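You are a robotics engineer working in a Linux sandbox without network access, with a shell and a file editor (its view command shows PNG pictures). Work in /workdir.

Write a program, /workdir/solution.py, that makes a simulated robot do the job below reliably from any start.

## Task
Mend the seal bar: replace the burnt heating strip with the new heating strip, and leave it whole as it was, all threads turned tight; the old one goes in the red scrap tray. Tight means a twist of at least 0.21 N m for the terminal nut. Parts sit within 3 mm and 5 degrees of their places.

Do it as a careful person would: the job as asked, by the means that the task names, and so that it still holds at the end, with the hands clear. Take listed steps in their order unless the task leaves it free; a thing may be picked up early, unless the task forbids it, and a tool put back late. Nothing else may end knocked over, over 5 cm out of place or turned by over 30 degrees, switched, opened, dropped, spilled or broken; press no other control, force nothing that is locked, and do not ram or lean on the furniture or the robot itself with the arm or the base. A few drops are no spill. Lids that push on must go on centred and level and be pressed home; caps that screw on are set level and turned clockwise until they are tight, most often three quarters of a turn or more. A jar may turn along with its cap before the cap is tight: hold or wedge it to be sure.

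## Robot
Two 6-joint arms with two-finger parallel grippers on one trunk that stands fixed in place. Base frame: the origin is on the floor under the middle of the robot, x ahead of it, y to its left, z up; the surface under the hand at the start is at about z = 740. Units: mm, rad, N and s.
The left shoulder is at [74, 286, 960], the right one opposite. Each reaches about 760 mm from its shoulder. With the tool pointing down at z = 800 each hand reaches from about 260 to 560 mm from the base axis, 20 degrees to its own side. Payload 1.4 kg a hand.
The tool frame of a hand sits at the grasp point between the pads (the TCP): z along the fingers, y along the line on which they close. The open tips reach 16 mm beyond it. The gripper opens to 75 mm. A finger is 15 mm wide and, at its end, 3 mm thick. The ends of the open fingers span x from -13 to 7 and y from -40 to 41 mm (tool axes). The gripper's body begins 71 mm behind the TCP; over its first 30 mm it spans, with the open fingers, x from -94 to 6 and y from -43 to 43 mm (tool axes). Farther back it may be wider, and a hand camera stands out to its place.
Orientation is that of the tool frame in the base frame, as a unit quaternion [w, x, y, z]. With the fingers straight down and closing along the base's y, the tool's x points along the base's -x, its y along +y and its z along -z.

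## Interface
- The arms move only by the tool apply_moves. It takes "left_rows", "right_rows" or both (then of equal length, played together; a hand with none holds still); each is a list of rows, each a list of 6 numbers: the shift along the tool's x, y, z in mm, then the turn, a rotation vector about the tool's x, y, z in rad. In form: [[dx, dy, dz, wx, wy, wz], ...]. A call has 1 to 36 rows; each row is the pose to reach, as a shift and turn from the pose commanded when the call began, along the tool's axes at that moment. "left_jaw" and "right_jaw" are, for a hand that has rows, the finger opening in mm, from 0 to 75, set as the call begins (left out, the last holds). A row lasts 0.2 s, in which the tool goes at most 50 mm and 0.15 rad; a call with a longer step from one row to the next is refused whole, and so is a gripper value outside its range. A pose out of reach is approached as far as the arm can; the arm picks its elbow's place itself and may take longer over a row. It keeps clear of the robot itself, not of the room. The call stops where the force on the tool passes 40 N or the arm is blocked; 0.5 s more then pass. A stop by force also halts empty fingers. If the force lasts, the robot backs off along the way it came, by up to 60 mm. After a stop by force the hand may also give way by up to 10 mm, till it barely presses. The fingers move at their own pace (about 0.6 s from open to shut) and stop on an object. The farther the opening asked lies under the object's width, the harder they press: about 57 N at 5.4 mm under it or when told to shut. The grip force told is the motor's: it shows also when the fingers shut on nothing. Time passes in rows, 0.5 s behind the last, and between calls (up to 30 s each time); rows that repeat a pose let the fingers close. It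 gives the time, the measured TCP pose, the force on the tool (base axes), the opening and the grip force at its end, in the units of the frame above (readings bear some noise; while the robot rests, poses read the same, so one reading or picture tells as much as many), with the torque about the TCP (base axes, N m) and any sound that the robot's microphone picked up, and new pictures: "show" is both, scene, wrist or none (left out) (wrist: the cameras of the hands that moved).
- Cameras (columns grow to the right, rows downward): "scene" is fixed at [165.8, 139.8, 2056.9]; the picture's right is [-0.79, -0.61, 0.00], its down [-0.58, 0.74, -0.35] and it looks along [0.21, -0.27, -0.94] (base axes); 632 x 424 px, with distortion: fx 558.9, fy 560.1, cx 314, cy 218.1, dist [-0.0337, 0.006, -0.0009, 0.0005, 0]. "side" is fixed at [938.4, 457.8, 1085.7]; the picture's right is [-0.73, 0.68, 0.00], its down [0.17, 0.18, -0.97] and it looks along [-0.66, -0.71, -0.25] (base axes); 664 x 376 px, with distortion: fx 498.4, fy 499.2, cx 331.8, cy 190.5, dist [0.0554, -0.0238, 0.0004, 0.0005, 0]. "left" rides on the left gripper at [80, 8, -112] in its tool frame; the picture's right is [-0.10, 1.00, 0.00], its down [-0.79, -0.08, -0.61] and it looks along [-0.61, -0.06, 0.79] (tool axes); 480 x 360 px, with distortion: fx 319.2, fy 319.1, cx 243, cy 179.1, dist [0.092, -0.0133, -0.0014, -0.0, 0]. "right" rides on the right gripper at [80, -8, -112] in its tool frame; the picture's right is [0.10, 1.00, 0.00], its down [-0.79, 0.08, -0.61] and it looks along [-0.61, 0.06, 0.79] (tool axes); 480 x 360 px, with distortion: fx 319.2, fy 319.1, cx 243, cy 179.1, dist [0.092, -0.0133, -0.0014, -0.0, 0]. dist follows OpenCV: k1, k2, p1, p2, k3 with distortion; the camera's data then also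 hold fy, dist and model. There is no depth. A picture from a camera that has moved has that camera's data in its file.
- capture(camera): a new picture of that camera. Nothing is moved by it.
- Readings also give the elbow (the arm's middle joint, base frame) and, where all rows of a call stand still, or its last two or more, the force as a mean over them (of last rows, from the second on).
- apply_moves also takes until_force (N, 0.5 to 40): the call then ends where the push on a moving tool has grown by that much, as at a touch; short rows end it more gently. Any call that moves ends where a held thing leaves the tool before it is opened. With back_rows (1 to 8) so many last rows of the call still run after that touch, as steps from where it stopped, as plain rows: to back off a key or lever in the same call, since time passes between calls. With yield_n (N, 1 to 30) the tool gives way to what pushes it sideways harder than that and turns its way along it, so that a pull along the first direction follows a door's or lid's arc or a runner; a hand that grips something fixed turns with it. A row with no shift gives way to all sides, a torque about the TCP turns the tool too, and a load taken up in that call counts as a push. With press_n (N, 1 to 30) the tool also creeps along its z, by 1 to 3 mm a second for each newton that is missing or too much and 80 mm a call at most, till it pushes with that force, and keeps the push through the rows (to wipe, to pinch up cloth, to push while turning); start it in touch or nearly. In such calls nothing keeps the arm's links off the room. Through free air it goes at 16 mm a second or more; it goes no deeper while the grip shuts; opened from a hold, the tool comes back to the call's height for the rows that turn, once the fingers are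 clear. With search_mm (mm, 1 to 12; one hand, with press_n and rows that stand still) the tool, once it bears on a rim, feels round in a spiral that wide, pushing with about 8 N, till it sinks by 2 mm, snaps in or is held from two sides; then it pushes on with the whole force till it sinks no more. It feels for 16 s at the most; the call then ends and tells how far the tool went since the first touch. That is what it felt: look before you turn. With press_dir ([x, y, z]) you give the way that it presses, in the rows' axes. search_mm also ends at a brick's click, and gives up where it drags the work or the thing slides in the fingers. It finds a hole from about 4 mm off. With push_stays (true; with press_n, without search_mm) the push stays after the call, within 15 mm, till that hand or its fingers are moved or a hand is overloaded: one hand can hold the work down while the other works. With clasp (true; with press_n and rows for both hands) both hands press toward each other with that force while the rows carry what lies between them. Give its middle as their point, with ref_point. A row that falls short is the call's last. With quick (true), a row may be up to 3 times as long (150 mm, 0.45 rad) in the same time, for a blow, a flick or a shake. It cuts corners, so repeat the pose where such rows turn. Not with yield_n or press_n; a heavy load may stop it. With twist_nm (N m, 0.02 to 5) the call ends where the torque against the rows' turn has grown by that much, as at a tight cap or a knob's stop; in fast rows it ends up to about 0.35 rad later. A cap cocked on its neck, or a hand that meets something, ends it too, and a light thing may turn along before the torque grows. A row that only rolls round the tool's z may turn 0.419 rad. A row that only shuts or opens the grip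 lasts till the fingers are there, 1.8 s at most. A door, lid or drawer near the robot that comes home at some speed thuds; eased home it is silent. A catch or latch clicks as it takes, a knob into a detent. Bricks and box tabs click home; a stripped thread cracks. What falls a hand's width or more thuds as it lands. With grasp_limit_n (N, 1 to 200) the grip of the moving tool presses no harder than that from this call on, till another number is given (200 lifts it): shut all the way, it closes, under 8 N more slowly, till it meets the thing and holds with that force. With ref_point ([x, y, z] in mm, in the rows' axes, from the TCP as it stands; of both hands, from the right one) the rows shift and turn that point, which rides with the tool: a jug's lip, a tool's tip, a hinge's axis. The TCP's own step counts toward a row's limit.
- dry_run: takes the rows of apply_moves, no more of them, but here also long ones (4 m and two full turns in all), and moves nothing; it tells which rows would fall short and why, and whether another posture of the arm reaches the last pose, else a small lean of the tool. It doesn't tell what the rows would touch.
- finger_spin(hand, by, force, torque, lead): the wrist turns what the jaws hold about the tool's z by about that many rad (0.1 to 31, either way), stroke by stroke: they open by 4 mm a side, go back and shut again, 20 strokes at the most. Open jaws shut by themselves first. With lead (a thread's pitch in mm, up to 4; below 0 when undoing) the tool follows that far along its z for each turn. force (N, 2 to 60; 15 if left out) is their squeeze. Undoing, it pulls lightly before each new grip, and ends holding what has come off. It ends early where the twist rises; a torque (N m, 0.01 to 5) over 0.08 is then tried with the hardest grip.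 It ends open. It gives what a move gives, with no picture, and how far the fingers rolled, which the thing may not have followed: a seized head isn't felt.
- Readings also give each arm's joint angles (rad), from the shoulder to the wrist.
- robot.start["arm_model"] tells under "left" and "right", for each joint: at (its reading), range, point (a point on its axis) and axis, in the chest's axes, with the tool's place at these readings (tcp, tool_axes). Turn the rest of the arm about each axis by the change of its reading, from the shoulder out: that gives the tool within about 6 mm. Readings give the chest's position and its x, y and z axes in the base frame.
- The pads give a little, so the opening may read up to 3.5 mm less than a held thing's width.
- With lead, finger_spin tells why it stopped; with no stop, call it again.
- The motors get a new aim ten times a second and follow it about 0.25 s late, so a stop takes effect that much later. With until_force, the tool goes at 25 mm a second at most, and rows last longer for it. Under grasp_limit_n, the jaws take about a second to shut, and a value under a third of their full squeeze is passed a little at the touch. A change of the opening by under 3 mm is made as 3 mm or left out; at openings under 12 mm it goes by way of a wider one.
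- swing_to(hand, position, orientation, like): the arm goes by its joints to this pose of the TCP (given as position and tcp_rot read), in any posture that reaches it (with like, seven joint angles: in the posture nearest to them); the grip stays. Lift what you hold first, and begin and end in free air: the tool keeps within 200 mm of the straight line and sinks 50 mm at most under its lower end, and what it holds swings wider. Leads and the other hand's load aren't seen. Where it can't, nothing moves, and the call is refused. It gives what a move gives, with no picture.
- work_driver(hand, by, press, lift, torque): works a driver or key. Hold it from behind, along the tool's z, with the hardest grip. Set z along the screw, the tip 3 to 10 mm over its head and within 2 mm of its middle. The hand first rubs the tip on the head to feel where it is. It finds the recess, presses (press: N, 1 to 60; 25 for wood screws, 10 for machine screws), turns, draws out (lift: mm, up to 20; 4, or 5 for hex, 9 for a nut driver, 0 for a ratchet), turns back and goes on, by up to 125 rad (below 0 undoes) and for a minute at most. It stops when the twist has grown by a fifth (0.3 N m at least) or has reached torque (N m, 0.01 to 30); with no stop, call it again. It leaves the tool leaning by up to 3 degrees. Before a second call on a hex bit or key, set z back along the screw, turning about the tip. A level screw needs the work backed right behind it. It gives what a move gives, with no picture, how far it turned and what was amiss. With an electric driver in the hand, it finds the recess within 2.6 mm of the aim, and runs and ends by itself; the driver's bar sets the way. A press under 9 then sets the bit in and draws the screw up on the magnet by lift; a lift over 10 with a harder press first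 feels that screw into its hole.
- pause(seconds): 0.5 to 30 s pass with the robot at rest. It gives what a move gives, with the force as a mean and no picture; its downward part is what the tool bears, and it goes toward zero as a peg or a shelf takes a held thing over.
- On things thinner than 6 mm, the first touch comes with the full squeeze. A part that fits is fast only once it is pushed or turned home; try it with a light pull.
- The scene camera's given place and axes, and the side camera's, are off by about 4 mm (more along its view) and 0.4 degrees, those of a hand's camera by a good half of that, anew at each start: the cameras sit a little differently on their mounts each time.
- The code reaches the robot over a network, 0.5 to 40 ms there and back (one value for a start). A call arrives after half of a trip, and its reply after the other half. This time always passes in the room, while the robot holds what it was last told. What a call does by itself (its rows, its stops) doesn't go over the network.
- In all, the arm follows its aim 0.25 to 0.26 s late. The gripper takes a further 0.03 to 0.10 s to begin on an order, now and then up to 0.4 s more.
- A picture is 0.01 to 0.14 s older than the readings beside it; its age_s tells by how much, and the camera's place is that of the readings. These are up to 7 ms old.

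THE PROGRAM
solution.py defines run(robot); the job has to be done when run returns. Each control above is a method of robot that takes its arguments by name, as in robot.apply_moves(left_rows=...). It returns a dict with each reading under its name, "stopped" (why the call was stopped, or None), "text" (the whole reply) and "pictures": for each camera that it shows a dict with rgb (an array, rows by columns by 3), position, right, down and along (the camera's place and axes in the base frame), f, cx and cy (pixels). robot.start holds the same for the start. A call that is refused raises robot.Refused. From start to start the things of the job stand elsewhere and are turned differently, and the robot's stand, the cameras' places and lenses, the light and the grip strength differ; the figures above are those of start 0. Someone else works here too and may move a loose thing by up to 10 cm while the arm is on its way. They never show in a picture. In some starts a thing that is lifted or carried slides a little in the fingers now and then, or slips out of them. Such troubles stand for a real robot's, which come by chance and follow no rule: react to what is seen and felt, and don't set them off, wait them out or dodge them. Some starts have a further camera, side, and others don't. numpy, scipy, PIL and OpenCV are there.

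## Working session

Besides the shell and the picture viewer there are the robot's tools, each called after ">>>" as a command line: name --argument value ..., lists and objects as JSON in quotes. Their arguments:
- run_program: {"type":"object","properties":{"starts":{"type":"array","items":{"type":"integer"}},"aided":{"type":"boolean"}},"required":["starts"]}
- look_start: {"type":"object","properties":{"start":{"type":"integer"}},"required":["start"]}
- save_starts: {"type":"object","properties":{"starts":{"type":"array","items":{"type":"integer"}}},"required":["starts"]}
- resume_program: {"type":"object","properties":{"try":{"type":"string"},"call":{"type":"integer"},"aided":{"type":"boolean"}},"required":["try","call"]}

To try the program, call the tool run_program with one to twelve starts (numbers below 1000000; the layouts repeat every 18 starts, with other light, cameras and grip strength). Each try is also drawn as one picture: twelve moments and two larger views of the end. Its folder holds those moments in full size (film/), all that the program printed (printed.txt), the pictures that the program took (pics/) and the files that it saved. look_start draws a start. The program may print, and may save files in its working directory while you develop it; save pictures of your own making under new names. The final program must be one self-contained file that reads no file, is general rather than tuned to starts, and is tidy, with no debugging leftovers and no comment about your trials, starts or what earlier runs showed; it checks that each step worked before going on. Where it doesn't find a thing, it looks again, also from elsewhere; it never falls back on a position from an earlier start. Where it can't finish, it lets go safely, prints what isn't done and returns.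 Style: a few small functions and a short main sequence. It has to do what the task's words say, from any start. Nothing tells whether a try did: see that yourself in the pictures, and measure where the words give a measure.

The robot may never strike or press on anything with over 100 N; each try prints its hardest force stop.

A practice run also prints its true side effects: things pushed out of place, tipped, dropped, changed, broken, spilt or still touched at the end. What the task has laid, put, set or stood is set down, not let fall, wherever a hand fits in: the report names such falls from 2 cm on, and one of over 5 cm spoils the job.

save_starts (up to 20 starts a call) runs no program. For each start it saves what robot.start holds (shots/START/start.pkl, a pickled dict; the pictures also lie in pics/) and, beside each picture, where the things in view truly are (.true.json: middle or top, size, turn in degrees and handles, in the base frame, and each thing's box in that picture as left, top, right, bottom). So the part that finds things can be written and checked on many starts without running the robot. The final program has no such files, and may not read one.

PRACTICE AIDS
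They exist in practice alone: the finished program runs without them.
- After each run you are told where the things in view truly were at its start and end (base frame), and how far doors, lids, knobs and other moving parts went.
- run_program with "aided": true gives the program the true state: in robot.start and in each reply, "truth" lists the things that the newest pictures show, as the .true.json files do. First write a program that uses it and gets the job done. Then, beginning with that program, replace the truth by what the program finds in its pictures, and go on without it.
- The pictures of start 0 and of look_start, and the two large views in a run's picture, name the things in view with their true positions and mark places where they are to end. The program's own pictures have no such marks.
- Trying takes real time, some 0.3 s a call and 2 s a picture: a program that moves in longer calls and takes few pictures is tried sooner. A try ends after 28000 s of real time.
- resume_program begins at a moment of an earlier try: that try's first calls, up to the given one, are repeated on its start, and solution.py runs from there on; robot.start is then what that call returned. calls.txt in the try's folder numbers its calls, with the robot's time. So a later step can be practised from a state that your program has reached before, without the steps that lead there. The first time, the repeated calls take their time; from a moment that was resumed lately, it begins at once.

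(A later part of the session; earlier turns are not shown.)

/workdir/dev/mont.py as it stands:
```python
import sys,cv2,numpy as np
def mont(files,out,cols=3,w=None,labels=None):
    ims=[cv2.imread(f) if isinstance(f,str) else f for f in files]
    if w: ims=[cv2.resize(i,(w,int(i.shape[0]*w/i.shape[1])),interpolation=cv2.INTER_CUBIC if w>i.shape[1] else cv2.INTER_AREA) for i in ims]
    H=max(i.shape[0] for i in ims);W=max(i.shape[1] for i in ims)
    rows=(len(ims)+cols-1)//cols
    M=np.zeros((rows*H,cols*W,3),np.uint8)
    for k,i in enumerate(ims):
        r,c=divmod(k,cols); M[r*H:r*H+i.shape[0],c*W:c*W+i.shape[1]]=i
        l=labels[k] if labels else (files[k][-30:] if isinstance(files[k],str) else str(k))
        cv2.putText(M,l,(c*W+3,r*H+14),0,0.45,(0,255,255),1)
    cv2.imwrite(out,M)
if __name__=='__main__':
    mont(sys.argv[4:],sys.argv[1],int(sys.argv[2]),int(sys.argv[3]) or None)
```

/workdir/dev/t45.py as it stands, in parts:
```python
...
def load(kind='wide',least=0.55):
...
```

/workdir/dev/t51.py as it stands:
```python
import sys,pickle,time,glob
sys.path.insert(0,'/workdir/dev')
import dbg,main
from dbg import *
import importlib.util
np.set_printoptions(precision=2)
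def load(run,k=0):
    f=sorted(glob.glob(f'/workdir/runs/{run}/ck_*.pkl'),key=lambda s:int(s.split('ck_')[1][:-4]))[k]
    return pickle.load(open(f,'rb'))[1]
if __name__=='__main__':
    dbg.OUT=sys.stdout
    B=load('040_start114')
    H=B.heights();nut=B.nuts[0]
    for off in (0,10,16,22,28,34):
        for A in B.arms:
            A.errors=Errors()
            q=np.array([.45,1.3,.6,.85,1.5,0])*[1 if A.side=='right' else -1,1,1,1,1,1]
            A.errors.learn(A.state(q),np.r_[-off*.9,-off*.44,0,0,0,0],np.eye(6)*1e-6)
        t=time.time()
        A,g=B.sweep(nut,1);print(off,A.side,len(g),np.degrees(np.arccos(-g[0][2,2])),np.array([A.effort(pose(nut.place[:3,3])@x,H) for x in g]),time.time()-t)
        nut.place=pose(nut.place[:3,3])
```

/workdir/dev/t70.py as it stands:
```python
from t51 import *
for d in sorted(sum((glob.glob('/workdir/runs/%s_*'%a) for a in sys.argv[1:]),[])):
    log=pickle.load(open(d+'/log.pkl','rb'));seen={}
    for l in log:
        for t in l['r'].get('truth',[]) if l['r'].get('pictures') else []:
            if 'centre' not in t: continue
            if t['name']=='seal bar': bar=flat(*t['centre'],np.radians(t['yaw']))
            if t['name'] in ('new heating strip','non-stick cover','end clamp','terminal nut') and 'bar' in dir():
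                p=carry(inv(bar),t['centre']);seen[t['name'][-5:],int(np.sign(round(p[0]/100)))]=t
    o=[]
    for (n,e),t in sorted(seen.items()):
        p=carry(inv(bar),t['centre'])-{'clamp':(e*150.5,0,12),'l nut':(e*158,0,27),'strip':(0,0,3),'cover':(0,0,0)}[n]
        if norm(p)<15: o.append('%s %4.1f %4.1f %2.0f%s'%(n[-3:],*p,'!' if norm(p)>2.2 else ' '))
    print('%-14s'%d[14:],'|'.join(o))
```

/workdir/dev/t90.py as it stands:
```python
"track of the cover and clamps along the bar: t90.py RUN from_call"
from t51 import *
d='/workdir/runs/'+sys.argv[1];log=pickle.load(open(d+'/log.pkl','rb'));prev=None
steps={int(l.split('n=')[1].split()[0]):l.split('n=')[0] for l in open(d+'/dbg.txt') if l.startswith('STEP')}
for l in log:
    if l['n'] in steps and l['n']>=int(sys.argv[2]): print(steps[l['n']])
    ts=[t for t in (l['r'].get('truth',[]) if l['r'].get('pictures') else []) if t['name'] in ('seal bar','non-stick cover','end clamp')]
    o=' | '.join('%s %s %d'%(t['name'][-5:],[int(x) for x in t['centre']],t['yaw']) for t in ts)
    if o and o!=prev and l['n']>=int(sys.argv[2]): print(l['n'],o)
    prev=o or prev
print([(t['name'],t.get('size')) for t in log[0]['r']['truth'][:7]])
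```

```bash
cd /workdir/dev; python t70.py 074 | cut -c1-200; for s in 3996 3997 3998 4002 4005 4006 4007 4008 4009 4011; do echo "== $s"; grep -E "MISHAP" ../runs/074_start$s/dbg.txt | sed 's/; the commanded pose is now the measured one//' | cut -c1-160; done
```

```text
074_start3996  amp -0.8  0.0  0 |amp  0.1 -0.7  0 |ver  0.0  1.4  0 |nut -0.4  0.0  0 |nut -0.3 -0.7  0 |rip -0.7  0.7  0 
074_start3997  amp -0.8  1.4  0 |amp  0.1  0.7  0 |ver -0.7 -0.7  0 |ver -0.7  0.7  0 |nut -0.4  0.0  0 |nut -0.3 -0.7  0 |rip  0.0  0.0  0 
074_start3998  amp -0.8  0.0  0 |amp  0.8  0.0  0 |ver -0.7 -0.7  0 |ver -0.7 -0.7  0 |nut -0.4  0.0  0 |nut -0.3 -0.7  0 |rip  0.0  0.0  0 
074_start3999  amp -0.8  0.0  0 |amp  0.8 -0.0  0 |ver -0.7  0.7  0 |nut -0.4  0.0  0 |nut  0.4 -1.4  0 |rip  0.0 -0.0  0 
074_start4001  amp -0.5  1.0  0 |amp  0.5  0.0  0 |ver  0.0  0.0  0 |ver  1.0  1.0  0 |nut -0.0  1.0  0 |nut  0.0 -1.0  0 |rip  0.0  1.0  0 
074_start4002  amp -0.1  0.7  0 |amp  0.8 -0.0  0 |ver  0.0 -0.0  0 |nut  0.3  0.7  0 |nut -0.3 -0.7  0 |rip  0.0 -0.0  0 
074_start4005  amp -1.5  0.7  0 |amp  0.1  0.7  0 |ver -2.1 -0.7  0!|ver -0.7 -0.7  0 |nut -0.4 -0.0  0 |nut -1.0 -0.0  0 |rip -1.4 -0.0  0 
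074_start4006  amp -0.5  0.0  0 |amp  1.5  0.0  0 |ver -1.0  1.0  0 |nut  0.0  0.0  0 |nut  0.0 -1.0  0 |rip  0.0  0.0  0 
074_start4007  amp -0.8  1.4  0 |amp  0.1  0.7  0 |ver  0.0  1.4  0 |nut -0.4  1.4  0 |nut -0.3 -0.7  0 |rip  0.0  1.4  0 
074_start4008  amp -0.5  0.0  0 |amp  0.5  0.0  0 |ver  0.0  0.0  0 |ver  0.0  0.0  0 |nut  0.0  0.0  0 |nut  0.0 -1.0  0 |rip  0.0  0.0  0 
074_start4009  amp -0.8  0.0  0 |amp  0.1  0.7  0 |ver -0.7  0.7  0 |ver  0.0  0.0  0 |nut  0.3  0.7  0 |nut  0.4 -0.0  0 |rip  0.7  0.7  0 
074_start4011  amp  0.6  0.0  0 |amp  1.5  0.7  0 |ver -0.7  0.7  0 |nut  0.3  0.7  0 |nut  0.4 -0.0  0 |rip  0.7  0.7  0 
== 3996
  MISHAP 301 the end clamp does not go on sink<descend<thread<transfer<deliver<refit<persist
== 3997
  MISHAP 221 stopped in row 7 (right hand): the held thing left the tool move<rise<take
== 3998
  MISHAP 269 the cover is not midway between the studs thread<transfer<deliver<refit<persist
== 4002
  MISHAP 22 the fingers missed the nut stroke<unscrew<take_off<persist
  MISHAP 412 the terminal nut does not go on sink<descend<thread<transfer<deliver<refit<persist
== 4005
  MISHAP 235 neither arm can move the cover plan<cost<deliver<refit<persist
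  MISHAP 442 the clamp has turned under the nut tighten<persist
== 4006
  MISHAP 400 stopped in row 9 (left hand): the held thing left the tool move<rise<take
  MISHAP 415 the terminal nut is not seen at its place pin<look<approach
== 4007
  MISHAP 248 the fingers missed the cover take<transfer<deliver<refit<persist
== 4008
  MISHAP 271 the cover is not midway between the studs thread<transfer<deliver<refit<persist
  MISHAP 307 the end clamp is not seen at its place pin<look<approach
== 4009
  MISHAP 322 stopped in row 5 (right hand): the held thing left the tool move<rise<take
== 4011
  MISHAP 247 the cover is not seen at its place pin<look<approach
```

```bash
cd /workdir/dev && sed -n '/    def use/,/    def approach/p' main.py; sed -n '/    def offset/,/    def sweep/p' main.py
```

```text
    def use(self, arm, p):
        """Clears the way for an arm to work at p. The first time, it learns its errors by looking at the jig."""
        self.withdraw(arm)
        arm.rise()
        if arm.aside is not None:
            arm.goto(arm.folded(np.clip(arm.bearing(p) * arm.axes[0, 2], 0, 1) * arm.axes[0, 2]), pace=45, jaw=45)
        arm.aside = None
        if not arm.errors.errors:
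            for _, T in self.vantages([arm], self.bar, [(x, 0, 30) for x in (-130, 130)], 140)[:3]:
                with suppress(Mishap):
                    arm.travel(T)
                    return self.look(arm)

    # ------------------------------------------------------------ taking and putting

    def crowding(self, part, T):
        """How much stands where the fingers have to go to take the part, or between them."""
        half = part.width(inv(part.place) @ T) / 2
        points = carry(T, [(x, side * y, z) for z in range(14, -70, -7) for x in (6, 0.9 * z - 21)
                           for y in np.linspace(half - 6, half + 15 - z / 4, 5) for side in ENDS])
        room = np.maximum(points[:, 2] - 3, part.corners()[:, 2].min() + 2) - self.tops(points, part)
        return np.sqrt(-0.5 * room[room < 0].sum())

    def plan(self, part, support, places):
        """The easiest way to move a part to one of the places on a support: its cost, the arm, the grip, the turn of the
        part and the number of the place."""
        def awkward(T, cramped):    # a long part had better not be swung round
            way, swing = norm((T - part.place)[:2, 3]), abs(T[:3, 0] @ part.place[:3, 1])
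            return way / 1000 + (part.tail * swing / 35 if part.tail else 3 * cramped[cell_of(T[:3, 3])])

        def ranked(cramped):
            return sorted((awkward(T, cramped), k) for k, T in enumerate(places))

        heights, start, places = self.heights(part), part.upright(), [support.place @ place for place in places]
        best, ways = (np.inf,), {arm: ranked(self.cramped(arm)) for arm in self.arms}
        grips = part.grips if support is self.bar or part in self.mounted else [*part.grips, *part.spare]
        for lean, arm, (point, heading) in product([*LEANS, *TILTS[:2]], self.arms, grips):
            grip = pinch(point, heading, lean)
            cost, turn = min(((arm.effort(start @ t @ grip, heights), t) for t in part.turns), key=lambda c: c[0])
            cost += lean ** 2 + 8 * (lean < 0) + 0.1 * (arm.aside is not None) + self.whim()
            cost += self.crowding(part, start @ turn @ grip)
            for way, k in ways[arm]:
                if cost + way >= best[0]:
                    break
                total = cost + way + arm.effort(places[k] @ grip, heights)
                if total < best[0]:
                    total += arm.route(start @ turn @ grip, places[k] @ grip, carry(inv(grip), part.spine))[0]
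                best = min(best, (total, arm, grip, turn, k), key=lambda option: option[0])
        if best[0] == np.inf:
            raise Mishap(f"neither arm can move the {part.name}")
        return best

    def cost(self, part, support, places):
        with suppress(Mishap):
            return self.plan(part, support, places)[0]
        return np.inf

    def approach(self, arm, part, grip, margin=16):
    def offset(self, part, seat):
        """Where a part, or the tail of a long one, is from a seat on the bar."""
        return carry(inv(self.bar.place @ seat) @ part.place, (-part.tail, 0, 0)) + (part.tail, 0, 0)

    def poised(self, arm, seat, height, spot=(0, 0), far=None, sway=0.0):
        """The pose of the tool that has the load at a height over a seat on the bar. The far end of a long load stays
        clear of the rims unless its height is given."""
        far = max(arm.load.rims[0], height) + 8 if far is None else far
        return arm.holding(self.bar.place @ seat, height, spot, far - height, sway)

    def tap(self, arm, seat, rim, last, spot):
        """Lifts the load over a rim, lowers it at another spot and tells where from the rim's middle it is then read."""
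        arm.move(*[self.poised(arm, seat, rim + z, xy) for z, xy in ((4.5, last), (4.5, spot), (-6.5, spot))], pace=4)
        return self.offset(arm.load, up(seat, rim))

    def sink(self, arm, seat, rim, last, middle):
        """Taps round the middle till the load sinks below a rim, and gives the spot where it did. Where the rim is felt
        to be higher than thought, the seat is raised to match."""
        for spot in TAPS + middle:
            felt, last = self.tap(arm, seat, rim, last, spot), spot
            if felt[2] < -3.4 and norm(felt[:2]) < (8 if arm.load.tail else BESIDE):
                return spot
            seat[2, 3] += max(felt[2], 0)
        raise Mishap(f"the {arm.load.name} does not go on")

    def descend(self, arm, seat, floor):
        """Feels the load's way down to the floor over its seat. A first tap beside the mark tells the true level. A long
        part goes tail first, as the camera shows that end; its far end sways as it sinks, till it catches."""
        part = arm.load
        backwards, sideways = (inv(self.bar.place @ seat) @ arm.where())[:2, :2].T
        middle = -ALOOF * backwards
        spot = middle + 6.5 * sideways
        seat = up(seat, max(-3, self.tap(arm, seat, part.rims[0], spot, spot)[2]))
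        for rim in part.rims:
            spot = middle = self.sink(arm, seat, rim, spot, middle)
        if part.tail:
            arm.move(*[self.poised(arm, seat, 2.5 + (rim - 8) * 0.8 ** k, spot + (np.sin(1.3 * k), 0),
                                   (part.rims[0] + 8) * (1 - k / 32), 5 * np.sin(0.8 * k) * np.sin(0.1 * k) ** 0.5)
                       for k in range(32)])
            arm.move(self.poised(arm, seat, -1.5, spot, far=-1), pace=5)
        else:    # a clamp is kept off the cover's end
            arm.move(self.poised(arm, seat, floor - 3.5, spot - (2.5 * (part in self.clamps), 0)), pace=3)
        arm.picture()
        arm.sight_load(self.but(part))
        if self.offset(part, seat)[2] > floor + (5 if part.tail else 2.7):
            raise Mishap(f"the {part.name} does not go down")
        if part in self.nuts and self.look(arm) and norm(self.offset(part, seat)[:2]) > BESIDE:
            raise Mishap("the nut has gone down beside its stud")

    def thread(self, arm, seat):
        """Brings the load over a stud, or the cover over the strip, and leaves it on its seat."""
        part, floor = arm.load, NUT_TURNS * (arm.load in self.nuts)
        arm.travel(self.poised(arm, seat, CARRY + 5 - seat[2, 3]))
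        self.look(arm)
        arm.goto(self.poised(arm, seat, part.rims[0] + (16 if part is self.cover else 8)), pace=12)
        if not self.look(arm):
            raise Mishap("the bar is not seen clearly")
        self.descend(arm, seat, floor)
        self.mounted.append(arm.unload(up(self.bar.place @ seat, floor)))
        if part is self.cover:
            self.centre(arm, seat)
        self.let_go(arm, part)
        if part is self.cover and abs(self.offset(part, seat)[0] - ALOOF) > 1.5 + 0.2 * self.attempt:
            raise Mishap("the cover is not midway between the studs")
        if part.tail:
            self.check_far_end(part)

    def centre(self, arm, seat):
        """Slides the cover on the bar till it leaves room for both clamps."""
        goal = arm.where()
        for _ in range(4):
            self.look(arm, self.cover)
            miss, before = self.offset(self.cover, seat)[:2] - (ALOOF, 0), arm.where()
            if abs(miss[0]) < 0.8:
                break
            goal = pose(-self.cover.place[:3, :2] @ miss) @ goal
            arm.move(goal)
            self.cover.place = flat(*gap(arm.where(), before)[:2]) @ self.cover.place

    def check_far_end(self, part):
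        arm = self.peer(part, [(part.tail - 10, 0, 0)])
        level, caught = leeway(1.5, 1, 0.7, 0.3, 0.1, 0.2), leeway(1.5, 1, 0.7, 2, 3, 1)
        motion = wary_fit(arm.view, [part], self.but(part) + arm.hand(), part.place @ flat(-part.tail), level, caught, 0.12)[0]
        if 2 * part.tail * (motion @ part.place)[2, 0] > 9:
            raise Mishap(f"the far end of the {part.name} is not down")

    def transfer(self, part, support, places):
        """Moves a part to one of the places on the support. Gives the arm and its grip."""
        if part.tail and part not in self.mounted:
            self.drag_clear(part, *self.plan(part, support, places)[1:4])
        _, arm, grip, turn, k = self.plan(part, support, places)
        part.place = part.place @ turn
        stance = inv(part.upright()) @ part.place
        if support is not self.bar:
            part.refuge = support, places[k] @ stance
        elif part not in self.mounted:
            part.refuge = self.top, part.place
        self.take(arm, part, inv(stance) @ grip)
        if support is self.bar:
            self.thread(arm, places[k])
        else:
            self.put(arm, *part.refuge)
        return arm, grip

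    def deliver(self, part, support, place):
        """Moves a part to a place on the support. One that lies badly for that is first laid more handily."""
        self.retrieve(part)
        places = [place @ turn for turn in part.turns]
        direct = self.cost(part, support, places)
        if direct > 7:
            least, arm, grip = self.plan(part.at(support.place @ place), support, places)[:3]
            heights = self.heights(part)
            spots = [spot for spot in self.spots(part) if arm.effort(spot @ grip, heights) < 2]
            if self.cost(part, self.top, spots) + least + 3 < direct:
                self.transfer(part, self.top, spots)
        self.transfer(part, support, places)

    def park(self, part):
        """Lays a part on the bench. The cover may also go on the strip rest, on the side that the new strip leaves free."""
        self.retrieve(part)
        spots = self.spots(part)
        if part is self.cover:
            side = -np.sign((inv(self.rest.place) @ self.new.place)[1, 3])
            spots += [self.rest.place @ flat(0, 25 * side, 14) @ turn for turn in part.turns]
        self.transfer(part, self.top, spots)

    def scrapped(self):
        return not self.old.lost and (np.abs(carry(inv(self.tray.place), self.old.corners())) < (187, 39, 20)).all()

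    def scrap(self):
        if not self.scrapped():
            self.deliver(self.old, self.tray, flat(z=5))
        with suppress(Mishap):
            self.find([self.tray], self.tray.place)
        if not self.scrapped():
            raise Mishap("the burnt strip is not in the tray")

    def refit(self, part):
        self.deliver(part, self.bar, part.seat)

    # ------------------------------------------------------------ the nuts

    def sweep(self, nut, way):
```

```bash
cd /workdir/dev && show(){ awk -v a="$2" -v b="$3" '/^STEP/{s=$2} s>=a&&s<=b' ../runs/074_start$1/dbg.txt | grep -v "^  truth\|search" | cut -c1-200; }; echo == 4007; show 4007 5 5 | tail -8; show 4007 8 8 | head -42; echo == 4002; show 4002 1 1 | head -24
```

```text
== 4007
    move 186 r (-0.8 -0.3 -0.5|-0.1 0.0 -0.0) F [-0.1  1.   1.1] M 0.02 jaw 32.3
    move 187 r  F [ 0.3 -1.   2.4] M 0.06 jaw 20.8
    move 188 r (-1.8 -1.8 0.5|-0.3 0.7 0.0) F [-0.3  0.9 -2. ] M -0.05 jaw 20.8
  look 189  | jig 0.67/0.67/0.78 arm(-0.2 -0.1 -0.3|-0.0 0.0 -0.0) | seal bar 0.56 0.3 -0.6 0.0 -0.0° | load 0.75(-0.7 -0.1 0.2|-0.1 0.1 0.4) at [-146.6    0.2   90.3] far [141.4  -1.   86. ]
    move 190 r (-1.4 0.1 1.0|-0.1 -0.1 0.0) F [-3.6  3.7  0.1] M -0.04 jaw 20.8
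  look 192  | load 0.68(-0.6 -0.1 0.2|-0.0 0.0 0.2)
    move 194 r (-0.4 -1.8 5.2|-0.4 0.0 -0.0) F [0.2 1.6 5.1] M 0.00 jaw 20.8
  look 197  | cover 0.62 -0.2 -1.1 0.0 0.1°
STEP 8 put the cover back n=242 t=0
  plan 0.1s cost 11.1 right lean 14 grip [-119.     0.    18.9] to [444.5 -64.7 767. ] 45
  plan 0.3s cost 5.3 right lean 22 grip [-124.4    0.    18.1] to [444.5 -64.7 767. ] 45
  plan 0.7s cost 2.0 right lean 0 grip [118.8   0.   18.7] to [ 390. -400.  740.] -90
  plan 0.6s cost 2.0 right lean 0 grip [118.8   0.   18.7] to [ 390. -400.  740.] -90
  plan 0.4s cost 2.0 right lean 0 grip [118.8   0.   18.7] to [ 390. -400.  740.] -90
    move 243 r (0.6 0.2 -2.3|0.3 -0.0 0.1) F [-3.2  2.8  0.8] M 0.00 jaw 38.1
  look 244  | cover 0.74 0.5 0.5 0.0 0.1°
  look 246  | cover 0.56 6.7 -1.7 0.0 0.1°
    move 247 r (1.8 -0.6 1.6|0.0 -0.4 -0.0) F [-3.1  2.3  1. ] M 0.02 jaw 38.1
    move 248 r  F [-1.7  2.1  1.3] M 0.02 jaw 14.4
  MISHAP 248 the fingers missed the cover take<transfer<deliver<refit<persist
    move 249 r  F [-1.2  1.9  0.4] M -0.02 jaw 28.5
  changes 252 cover 0.78 [ 345. -469.] 68 | 0.74 [ 357. -439.] 68 | 0.71 [ 333. -499.] 68 | 0.69 [ 369. -409.] 68
  look 255 
  pin 255  | cover 0.78 0.3 -0.6 0.0 0.1° [ 350.9 -473.8  750.9] yaw 68 z-axis [-93  37   0]   {U34 L50 R78 D22} [('non-stick', [339.0, -467.0, 751.0], -112.0, 90)]
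  look 257 
  pin 257  | cover 0.77 0.2 -0.5 -0.0 0.0° [ 351.  -472.5  750.9] yaw 69 z-axis [-93  36   0]   {U33 L50 R77 D25} [('non-stick', [339.0, -467.0, 751.0], -112.0, 90)]
  plan 1.3s cost 9.7 right lean 22 grip [35.6  0.  18.1] to [ 515.3 -146.4  754. ] 43
  plan 0.4s cost 9.7 right lean 22 grip [35.6  0.  18.1] to [ 515.3 -146.4  754. ] 43
  look 259  | cover 0.74 -2.7 -2.3 0.0 -0.3°
  look 261  | cover 0.78 -1.8 -4.4 0.0 -0.1°
    move 262 r (0.7 -0.4 0.5|-0.0 -0.2 0.2) F [0.9 0.4 4.9] M -0.05 jaw 32.3
    move 263 r  F [-0.3  0.8  3. ] M -0.04 jaw 14.7
    move 264 r (-1.7 1.0 -0.4|-0.1 0.1 0.0) F [ 0.5 -0.1 -1.3] M -0.03 jaw 14.7
  look 265  | load 0.79(0.8 0.1 0.6|-0.3 -0.2 0.3)
    move 266 r (-2.6 -0.8 0.9|-0.2 0.0 -0.2) F [-8.3 -3.7 -1.7] M 0.02 jaw 14.7
  look 268  | jig 0.72/0.73/0.72 arm(-0.2 0.5 -0.1|0.0 0.0 0.0) | seal bar 0.66 -0.4 0.4 0.0 -0.0° | load 0.78(1.0 0.2 0.6|-0.3 -0.2 0.4)
    move 270 r (-1.7 -0.8 1.6|-0.1 0.3 -0.0) F [0.2 0.7 2.6] M -0.05 jaw 14.7
  look 275  | jig 0.78/0.73 arm(0.1 0.5 0.3|0.0 -0.1 0.0) | seal bar 0.62 0.0 0.7 0.0 -0.0°
  pin 275  | cover 0.66 0.1 -0.0 0.0 -0.0° [ 513.9 -158.7  764.9] yaw 43 z-axis [-68  73   0]   {U49 L42 R66 D33} {L48 R66 U67 D46} [('non-stick', [502.0, -152.0, 765.0], 43.0, 90)]
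  look 277  | jig 0.77/0.75 arm(0.2 0.6 0.2|-0.1 -0.1 0.0) | seal bar 0.60 -0.4 0.2 0.0 0.0°
  pin 277  | cover 0.66 0.2 -0.0 0.0 -0.0° [ 514.6 -158.3  764.9] yaw 43 z-axis [-68  73   0]   {U48 L45 R66 D32} {R64 U66 L45 D45} [('non-stick', [502.0, -152.0, 765.0], 43.0, 90)]
  look 279  | jig 0.77/0.76 arm(-0.0 0.1 0.1|-0.0 -0.0 -0.0) | seal bar 0.65 -0.4 0.3 0.0 0.0°
  pin 279  | cover 0.56 0.4 -0.2 -0.6 0.0° pitch -0.2 [ 515.2 -153.1  752.2] yaw 43 z-axis [-22  24  95] astray  {U46 L44 R65 D32} {R64 U67 L44 D46} [('non-stick', [502.0, -152.0, 765.0], 43.0, 90)]
  look 281  | jig 0.77/0.72 arm(0.0 0.2 0.2|-0.0 -0.1 0.0) | seal bar 0.66 -0.3 0.2 0.0 -0.0°
  pin 281  | cover 0.62 0.1 0.0 0.0 0.0° [ 514.7 -158.1  764.9] yaw 43 z-axis [-68  73   0]   {U46 L43 R63 D32} {U66 R63 L43 D45} [('non-stick', [502.0, -152.0, 765.0], 43.0, 90)]
  drag 281 right cover [ 3.7 -4.  -0. ] [ 22.1 -23.8 -12.5]
  look 283  | jig 0.67/0.67/0.61 arm(0.0 -0.1 -0.1|0.0 0.0 -0.1) | seal bar 0.47 -0.3 0.3 0.0 0.0° | cover 0.65 -0.2 0.1 -0.0 0.1°
  look 285  | jig 0.72/0.72/0.69 arm(0.1 -0.1 -0.1|-0.0 -0.0 -0.0) | seal bar 0.58 -0.4 0.6 0.0 0.0° | cover 0.51 -0.2 0.4 0.0 -0.1°
    move 286 r (-0.6 0.2 4.2|-0.2 0.3 -0.4) F [0.4 0.  3. ] M 0.06 jaw 0.0
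    move 287 r (5.3 3.2 12.4|0.9 -1.5 0.4) F [-3.6 -0.4  3.5] M -0.03 jaw 0.0
== 4002
STEP 1 take off a nut n=9 t=0
  fingers 0.84 (0.5 -2.0 -2.1|-0.0 -0.0 0.0)
  look 12  | jig 0.71/0.72/0.68 arm(-1.6 4.8 0.9|-1.3 -0.0 3.9) | seal bar 0.60 -0.8 -0.0 -0.0 -0.1°
  look 14  | jig 0.88/0.00 unclear | terminal  0.73 -0.2 -0.2 0.5 0.0°
  look 16  | jig 0.81/0.00 unclear | terminal  0.64 0.3 0.2 0.4 0.0°
  look 18  | jig 0.75/0.76/0.69 arm(-0.3 0.7 0.0|0.0 -0.0 0.1) | seal bar 0.66 0.1 0.1 -0.0 -0.1° | terminal  0.70 -0.5 -0.0 -1.3 -0.0°
  look 20  | jig 0.75/0.73/0.74 arm(0.1 -0.2 0.4|-0.1 0.1 0.1) | seal bar 0.62 0.2 0.2 -0.0 -0.1° | terminal  0.54 -0.4 0.1 -0.1 0.0°
    move 21 r (2.8 2.1 10.0|0.7 -0.8 -0.1) F [ 6.7  4.3 -0.9] M 0.04 jaw 45.1
  face right lean 45 10
    move 22 r (5.1 1.7 6.1|0.7 -1.4 0.1) F [-9.4 -2.8  2.7] M -0.05 jaw 0.0
  MISHAP 22 the fingers missed the nut stroke<unscrew<take_off<persist
    move 23 r  F [1.5 1.3 1.8] M -0.02 jaw 14.0
  look 26  | jig 0.84/0.00 unclear | terminal  0.71 -0.1 -0.1 0.7 0.0°
  look 28  | jig 0.73/0.79/0.00 unclear | terminal  0.66 0.2 0.1 0.0 0.0°
  look 30  | jig 0.76/0.77/0.72 arm(0.2 -0.1 0.4|0.0 -0.1 -0.0) | seal bar 0.76 -0.5 -0.1 0.0 0.1° | terminal  0.61 0.5 0.0 -0.6 -0.0°
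  look 32  | jig 0.68/0.71/0.65 arm(-0.7 1.6 0.2|0.0 -0.0 0.1) | seal bar 0.70 -0.1 0.2 -0.0 -0.0° | terminal  0.57 -0.5 0.1 -0.3 0.0°
    move 33 r (0.4 -1.1 -2.3|-0.1 0.2 -0.2) F [2.3 2.6 0.2] M 0.00 jaw 44.0
  face right lean 45 10
    move 34 r (0.6 -1.1 -4.1|0.1 -0.3 -0.3) F [-5.9 -1.5 -1.1] M -0.04 jaw 26.9
    move 35 r (-0.1 0.5 -1.0|0.2 -0.4 -0.1) F [-7.4 -5.  -0.3] M 0.07 jaw 39.8
    move 36 r (0.9 -1.0 -0.9|0.0 -0.3 -0.2) F [-6.7 -2.3 -0.1] M -0.11 jaw 26.9
    move 37 r (0.1 0.1 -1.5|0.2 -0.2 0.1) F [-7.4 -5.1  0.2] M 0.06 jaw 39.8
    move 38 r (0.8 0.2 -0.9|0.4 -0.3 -0.0) F [0.5 0.5 0. ] M -0.04 jaw 26.3
    move 39 r (-0.3 -0.1 0.1|0.1 -0.3 -0.0) F [-7.2 -6.   0.1] M 0.08 jaw 40.3
```

```bash
cd /workdir/dev && python - <<'E'
import pickle
log=pickle.load(open('/workdir/runs/074_start4007/log.pkl','rb'))
for l in log:
    if 185<l['n']<256 and l['r'].get('pictures'):
        print(l['n'],[(t['centre'],t['yaw'],t.get('tilt')) for t in l['r']['truth'] if 'cover' in t['name']])
    if l['n'] in (247,248): print(l['kw'])
print([t for t in log[0]['r']['truth'] if 'cover' in t['name'] or 'goal' in t['name']])
E
python mont.py /workdir/view/a.jpg 2 640 ../runs/074_start4007/ov_244.jpg ../runs/074_start4007/ov_246.jpg
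```

```text
189 [([437.0, -67.0, 837.0], -135.0, 1)]
192 [([357.0, -397.0, 779.0], -112.0, 1)]
197 [([356.0, -399.0, 748.0], -112.0, 0)]
200 [([356.0, -399.0, 748.0], -112.0, 0)]
202 [([356.0, -399.0, 748.0], -112.0, 0)]
206 [([356.0, -399.0, 748.0], -112.0, 0)]
209 [([356.0, -399.0, 748.0], -112.0, 0)]
214 [([356.0, -399.0, 748.0], -112.0, 0)]
217 [([356.0, -399.0, 748.0], -112.0, 0)]
220 [([356.0, -399.0, 748.0], -112.0, 0)]
222 [([356.0, -399.0, 748.0], -112.0, 0)]
226 [([356.0, -399.0, 748.0], -112.0, 0)]
228 [([356.0, -399.0, 748.0], -112.0, 0)]
230 [([356.0, -399.0, 748.0], -112.0, 0)]
236 [([356.0, -399.0, 748.0], -112.0, 0)]
239 [([356.0, -399.0, 748.0], -112.0, 0)]
242 [([356.0, -399.0, 748.0], -112.0, 0)]
244 [([356.0, -399.0, 748.0], -112.0, 0)]
246 [([338.0, -466.0, 748.0], -112.0, 0)]
{'right_rows': [[-1.6973399, 6.6245967, 2.7420982, -0.0141604, -0.0042818, 0.0003968], [-1.4989605, 9.3597244, 6.4787756, -0.0156346, -0.0025328, -0.0004063], [-1.2902356, 12.0923082, 10.2158982, -0.0170909, -0.0007893, -0.0012108], [-1.0711518, 14.82234, 13.953452, -0.0185295, 0.0009486, -0.0020167]]}
{'right_rows': [[0.0, 0.0, 0.0, -0.0, -0.0, -0.0], [0.0, 0.0, 0.0, -0.0, -0.0, -0.0], [0.0, 0.0, 0.0, -0.0, -0.0, -0.0]], 'right_jaw': 0.0}
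252 [([339.0, -467.0, 751.0], -112.0, 90)]
255 [([339.0, -467.0, 751.0], -112.0, 90)]
[{'name': 'non-stick cover', 'centre': [439.0, -64.0, 775.0], 'size': [288.0, 22.0, 16.0], 'yaw': -135.0, 'tilt': 0, 'foot_top_z': [767.0, 783.0]}]
```

View /workdir/view/a.jpg

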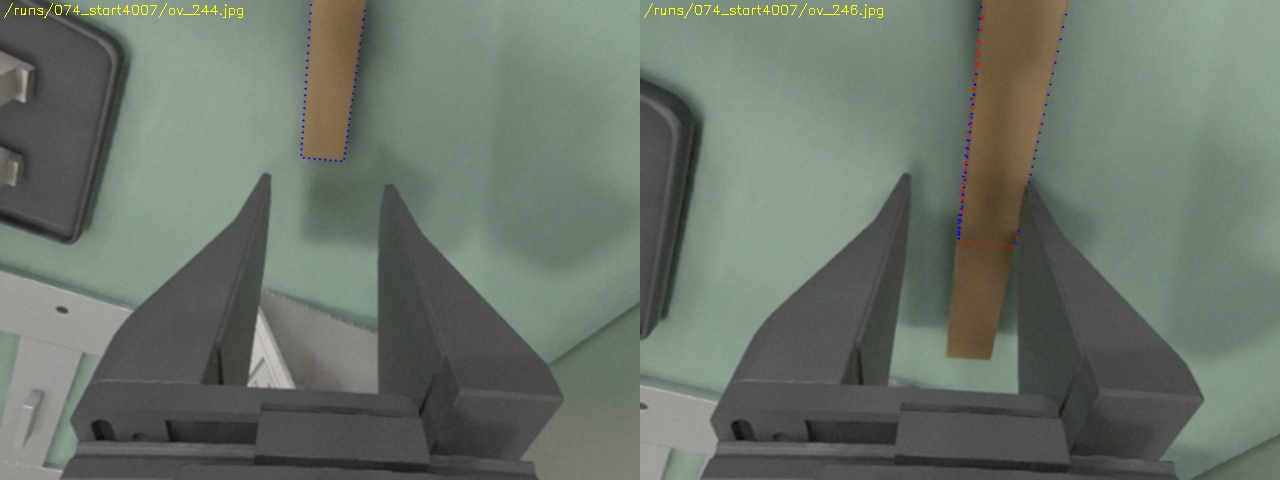

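```bash
cd /workdir/dev && for f in ../runs/0[4-7]*/dbg.txt; do grep -q "STEP 14" $f && grep "truth.*non-stick" $f | tail -1 | grep -o "'non-stick', [^)]*)" | awk -v f=$f '{print $(NF-1)}'; done | sort | uniq -c; show(){ awk -v a="$2" -v b="$3" '/^STEP/{s=$2} s>=a&&s<=b' ../runs/074_start$1/dbg.txt | grep -v "^  truth\|search" | cut -c1-200; }; echo == 3996; show 3996 9 9 | head -32; echo == 4002; show 4002 11 13 | grep -B75 "MISHAP 412" | head -36
```

```text
     78 -135.0,
      1 -136.0,
     25 -90.0,
      1 45.0,
== 3996
STEP 9 put a clamp back n=260 t=0
  plan 0.2s cost 1.8 right lean 38 grip [ 8.8 -0.  15.3] to [ 555.  -106.6  780. ] -135
  plan 0.2s cost 1.8 right lean 38 grip [ 8.8 -0.  15.3] to [ 555.  -106.6  780. ] -135
  look 262  | end clamp 0.89 -0.1 -1.9 0.0 -0.1°
  look 264  | end clamp 0.70 -0.4 3.3 0.0 0.4°
    move 265 r (-0.3 1.1 -0.1|0.3 0.1 0.1) F [0.6 0.  3.9] M 0.03 jaw 42.0
    move 266 r  F [-1.8  0.2  1.3] M 0.02 jaw 25.2
    move 267 r (1.9 -0.1 1.2|-0.1 -0.5 0.0) F [-0.8  0.  -3.3] M 0.04 jaw 25.2
  look 268  | load 0.88(3.0 -0.2 0.8|-0.0 -0.3 -0.1)
  look 270  | jig 0.46/0.48/0.69 arm(0.3 0.3 0.8|0.1 -0.1 0.0) | seal bar 0.66 -0.2 -0.1 0.0 0.0° | load 0.68(-0.2 -0.0 0.2|0.0 -0.1 -0.0) at [161.5   3.1  96.1]
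  look 272  | jig 0.59/0.68/0.74 arm(0.0 -0.1 0.0|0.0 0.1 -0.0) | seal bar 0.75 -0.1 -0.4 0.0 0.1° | load 0.68(-0.2 -0.0 0.2|0.0 -0.1 -0.0) at [157.1   0.4  71. ]
    at [-5.3 -4.   1.8] 
    at [-3.5  1.6  0.3] 
    at [-4.5  3.7 -0.1] 
    at [-3.6  0.6 -0.3] 
    at [-2.4  3.1 -0.3] 
    at [-6.   1.7 -0.1] 
    at [-2.9  0.8 -0.4] 
    at [-3.8  3.7 -0.4] 
    at [-4.8 -0.2 -0.4] 
    at [-0.9  2.9 -0.2] 
    at [-5.5  2.9 -0.1] 
    at [-3.  -0.7 -0.3] 
    at [-4.   5.4 -0.3] 
    at [-6.8  0.6 -0.3] 
    at [ 2.6  0.4 -1.1] 
    at [-6.   4.1 -0.3] 
    at [-4.  -0.8 -0.6] 
    at [-1.7  4.9 -0.5] 
    at [-7.6  2.4 -0.4] 
    at [-1.5 -1.  -0.7] 
    at [-4.7  6.2 -0.6] 
== 4002
STEP 11 put a nut back n=370 t=0
  plan 0.7s cost 3.5 right lean 45 grip [-7.9  0.  15.4] to [623.8 -17.8 794. ] 15
  plan 0.5s cost 3.5 right lean 45 grip [-7.9  0.  15.4] to [623.8 -17.8 794. ] 15
  look 373  | terminal  0.79 0.8 2.2 0.0 0.7°
  look 375  | terminal  0.62 0.8 0.3 0.0 0.1°
    move 376 r (-0.2 0.9 -1.2|0.2 0.5 0.5) F [-4.   0.9  4.5] M -0.02 jaw 42.3
    move 377 r  F [-1.3  0.3  2.2] M 0.02 jaw 26.3
    move 378 r (-1.8 1.2 -1.2|0.1 0.1 0.1) F [ 0.1  0.5 -2.3] M 0.03 jaw 26.3
  look 379  | load 0.68(0.5 -0.0 0.0|0.0 0.3 -0.0)
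  look 381  | jig 0.75/0.75/0.66 arm(-0.6 1.5 0.5|0.1 -0.0 0.1) | seal bar 0.73 -0.1 -0.4 0.0 -0.0° | load 0.60/0.60(0.4 -0.1 0.0|-0.0 0.2 0.0) at [157.6   6.1  92.3]
  look 383  | jig 0.59/0.68/0.67 arm(-0.5 -0.5 -0.2|0.1 0.1 -0.0) | seal bar 0.73 -0.5 0.2 -0.0 0.1° | load 0.57/0.56(0.5 -0.0 -0.0|-0.0 0.1 0.0) at [154.   -0.5  66.7]
    at [-3.   4.  -4.1] 
    at [-1.7 -0.6 -1.5] 
    at [-2.1  0.4 -1.3] 
    at [-1.7 -1.8 -1.4] 
    at [-2.1  0.5 -1.7] 
    at [-2.   1.2 -1.5] 
    at [-1.4 -2.2 -1.4] 
    at [-2.4  1.8 -1.7] 
    at [-1.6 -1.4 -1.2] 
    at [-2.3  1.1 -1.3] 
    at [-2.3  1.1 -1.3] 
    at [-1.3 -1.9 -1.3] 
    at [-2.3  2.6 -1.8] 
    at [-1.7 -1.5 -1.4] 
    at [-1.7 -1.7 -1.5] 
    at [-2.2  2.3 -1.4] 
    at [-1.2 -2.8 -1.4] 
    at [-2.2  1.2 -1.5] 
    at [-2.1  1.4 -1.5] 
    at [-1.3 -3.2 -1.5] 
    at [-2.5  2.7 -1.4] 
    at [-1.6 -3.  -1.4] 
    at [-2.4  0.  -1.6] 
    at [-2.   1.7 -1.4] 
    at [-0.7 -3.6 -1.6] 
```

```bash
cd /workdir/dev && for s in 3998 4008; do echo == $s; grep -B9 "not midway" ../runs/074_start$s/dbg.txt | sed 's/| jig.*seal bar//' | cut -c1-170; done; grep -c "not midway" ../runs/0[56]*/dbg.txt | grep -v ":0"; python t90.py 074_start3998 255 | head -12 | cut -c1-100;  python t90.py 074_start4008 255 | head -12| cut -c1-100
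```

```text
== 3998
    at [ 7.2 -0.8  0. ] [151.2  -0.7   0. ]
  look 262   0.71 -0.1 0.1 0.0 -0.0° | cover 0.77 0.3 0.6 0.0 -0.0°
    at [ 1.6 -1.3  0. ] [145.6  -1.4   0. ]
  look 264   0.65 -0.2 0.3 0.0 -0.0° | cover 0.82 0.3 -1.0 0.0 -0.1°
    at [-2.4  0.   0. ] [141.6  -0.7   0. ]
  look 266   0.69 -0.2 0.4 0.0 0.0° | cover 0.80 -0.4 -0.0 0.0 0.2°
    at [ 1.1 -0.5  0. ] [145.1  -0.5   0. ]
  look 269   0.76 -0.3 0.1 0.0 0.1° | cover 0.88 1.1 0.7 -0.0 -0.1°
    at [ 2.4 -0.7  0. ] [146.4  -0.9   0. ]
  MISHAP 269 the cover is not midway between the studs thread<transfer<deliver<refit<persist
== 4008
    move 264 r (1.8 0.0 2.4|-0.0 -0.1 -0.1) F [0.9 0.6 2.6] M -0.05 jaw 20.7
  held 265  | load 0.79(1.2 -0.0 0.5|0.1 0.0 0.7)
    at [ 0.8 -1.9  0.9] [144.8  -2.2   1.4]
  look 266   0.62 -0.2 0.4 0.0 -0.1° | cover 0.78 0.8 2.5 0.0 0.2°
    at [ 2.5 -1.3  0. ] [146.5  -0.3   0. ]
  look 268   0.70 -0.3 0.4 0.0 -0.1° | cover 0.72 -0.5 1.5 0.0 -0.0°
    at [ 0.6 -1.5  0. ] [144.6  -0.5   0. ]
  look 271   0.69 -0.7 0.5 0.0 0.1° | cover 0.84 0.6 -1.6 0.0 -0.2°
    at [-1.  -1.4  0. ] [143.   -1.7   0. ]
  MISHAP 271 the cover is not midway between the studs thread<transfer<deliver<refit<persist
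../runs/054_start541/dbg.txt:2
../runs/066_start3005/dbg.txt:1
../runs/066_start3007/dbg.txt:2
259 cover [373, -131, 775] -135 | clamp [335, -488, 747] 135 | clamp [282, -409, 747] -67 | l bar [3
262 cover [369, -136, 776] -135 | clamp [335, -488, 747] 135 | clamp [282, -409, 747] -67 | l bar [3
264 cover [366, -137, 775] -135 | clamp [335, -488, 747] 135 | clamp [282, -409, 747] -67 | l bar [3
266 cover [368, -135, 775] -135 | clamp [335, -488, 747] 135 | clamp [282, -409, 747] -67 | l bar [3
269 cover [369, -135, 775] -135 | clamp [335, -488, 747] 135 | clamp [282, -409, 747] -67 | l bar [3
279 cover [367, -135, 838] -135 | clamp [335, -488, 747] 135 | clamp [282, -409, 747] -67 | l bar [3
281 cover [368, -135, 848] -135 | clamp [335, -488, 747] 135 | clamp [282, -409, 747] -67 | l bar [3
283 cover [365, -138, 807] -135 | clamp [335, -488, 747] 135 | clamp [282, -409, 747] -67 | l bar [3
288 cover [371, -133, 776] -135 | clamp [335, -488, 747] 135 | clamp [282, -409, 747] -67 | l bar [3
291 cover [368, -134, 777] -135 | clamp [335, -488, 747] 135 | clamp [282, -409, 747] -67 | l bar [3
294 cover [368, -135, 775] -135 | clamp [335, -488, 747] 135 | clamp [282, -409, 747] -67 | l bar [3
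STEP 9 put a clamp back 
256 cover [603, -253, 831] -134 | clamp [519, 227, 747] -21 | clamp [433, -315, 747] 1
258 cover [505, -35, 844] -89 | clamp [519, 227, 747] -21 | clamp [433, -315, 747] 1 | l bar [506, -
260 cover [504, -40, 804] -90 | clamp [519, 227, 747] -21 | clamp [433, -315, 747] 1 | l bar [506, -
265 cover [506, -33, 775] -90 | clamp [519, 227, 747] -21 | clamp [433, -315, 747] 1 | l bar [506, -
268 cover [506, -35, 776] -90 | clamp [519, 227, 747] -21 | clamp [433, -315, 747] 1 | l bar [506, -
271 cover [507, -37, 775] -90 | clamp [519, 227, 747] -21 | clamp [433, -315, 747] 1 | l bar [506, -
283 cover [506, -35, 834] -90 | clamp [519, 227, 747] -21 | clamp [433, -315, 747] 1 | l bar [506, -
285 cover [506, -33, 846] -90 | clamp [519, 227, 747] -21 | clamp [433, -315, 747] 1 | l bar [506, -
287 cover [505, -32, 807] -90 | clamp [519, 227, 747] -21 | clamp [433, -315, 747] 1 | l bar [506, -
292 cover [507, -36, 775] -90 | clamp [519, 227, 747] -21 | clamp [433, -315, 747] 1 | l bar [505, -
295 cover [507, -35, 775] -90 | clamp [519, 227, 747] -21 | clamp [433, -315, 747] 1 | l bar [505, -
STEP 9 put a clamp back 
```

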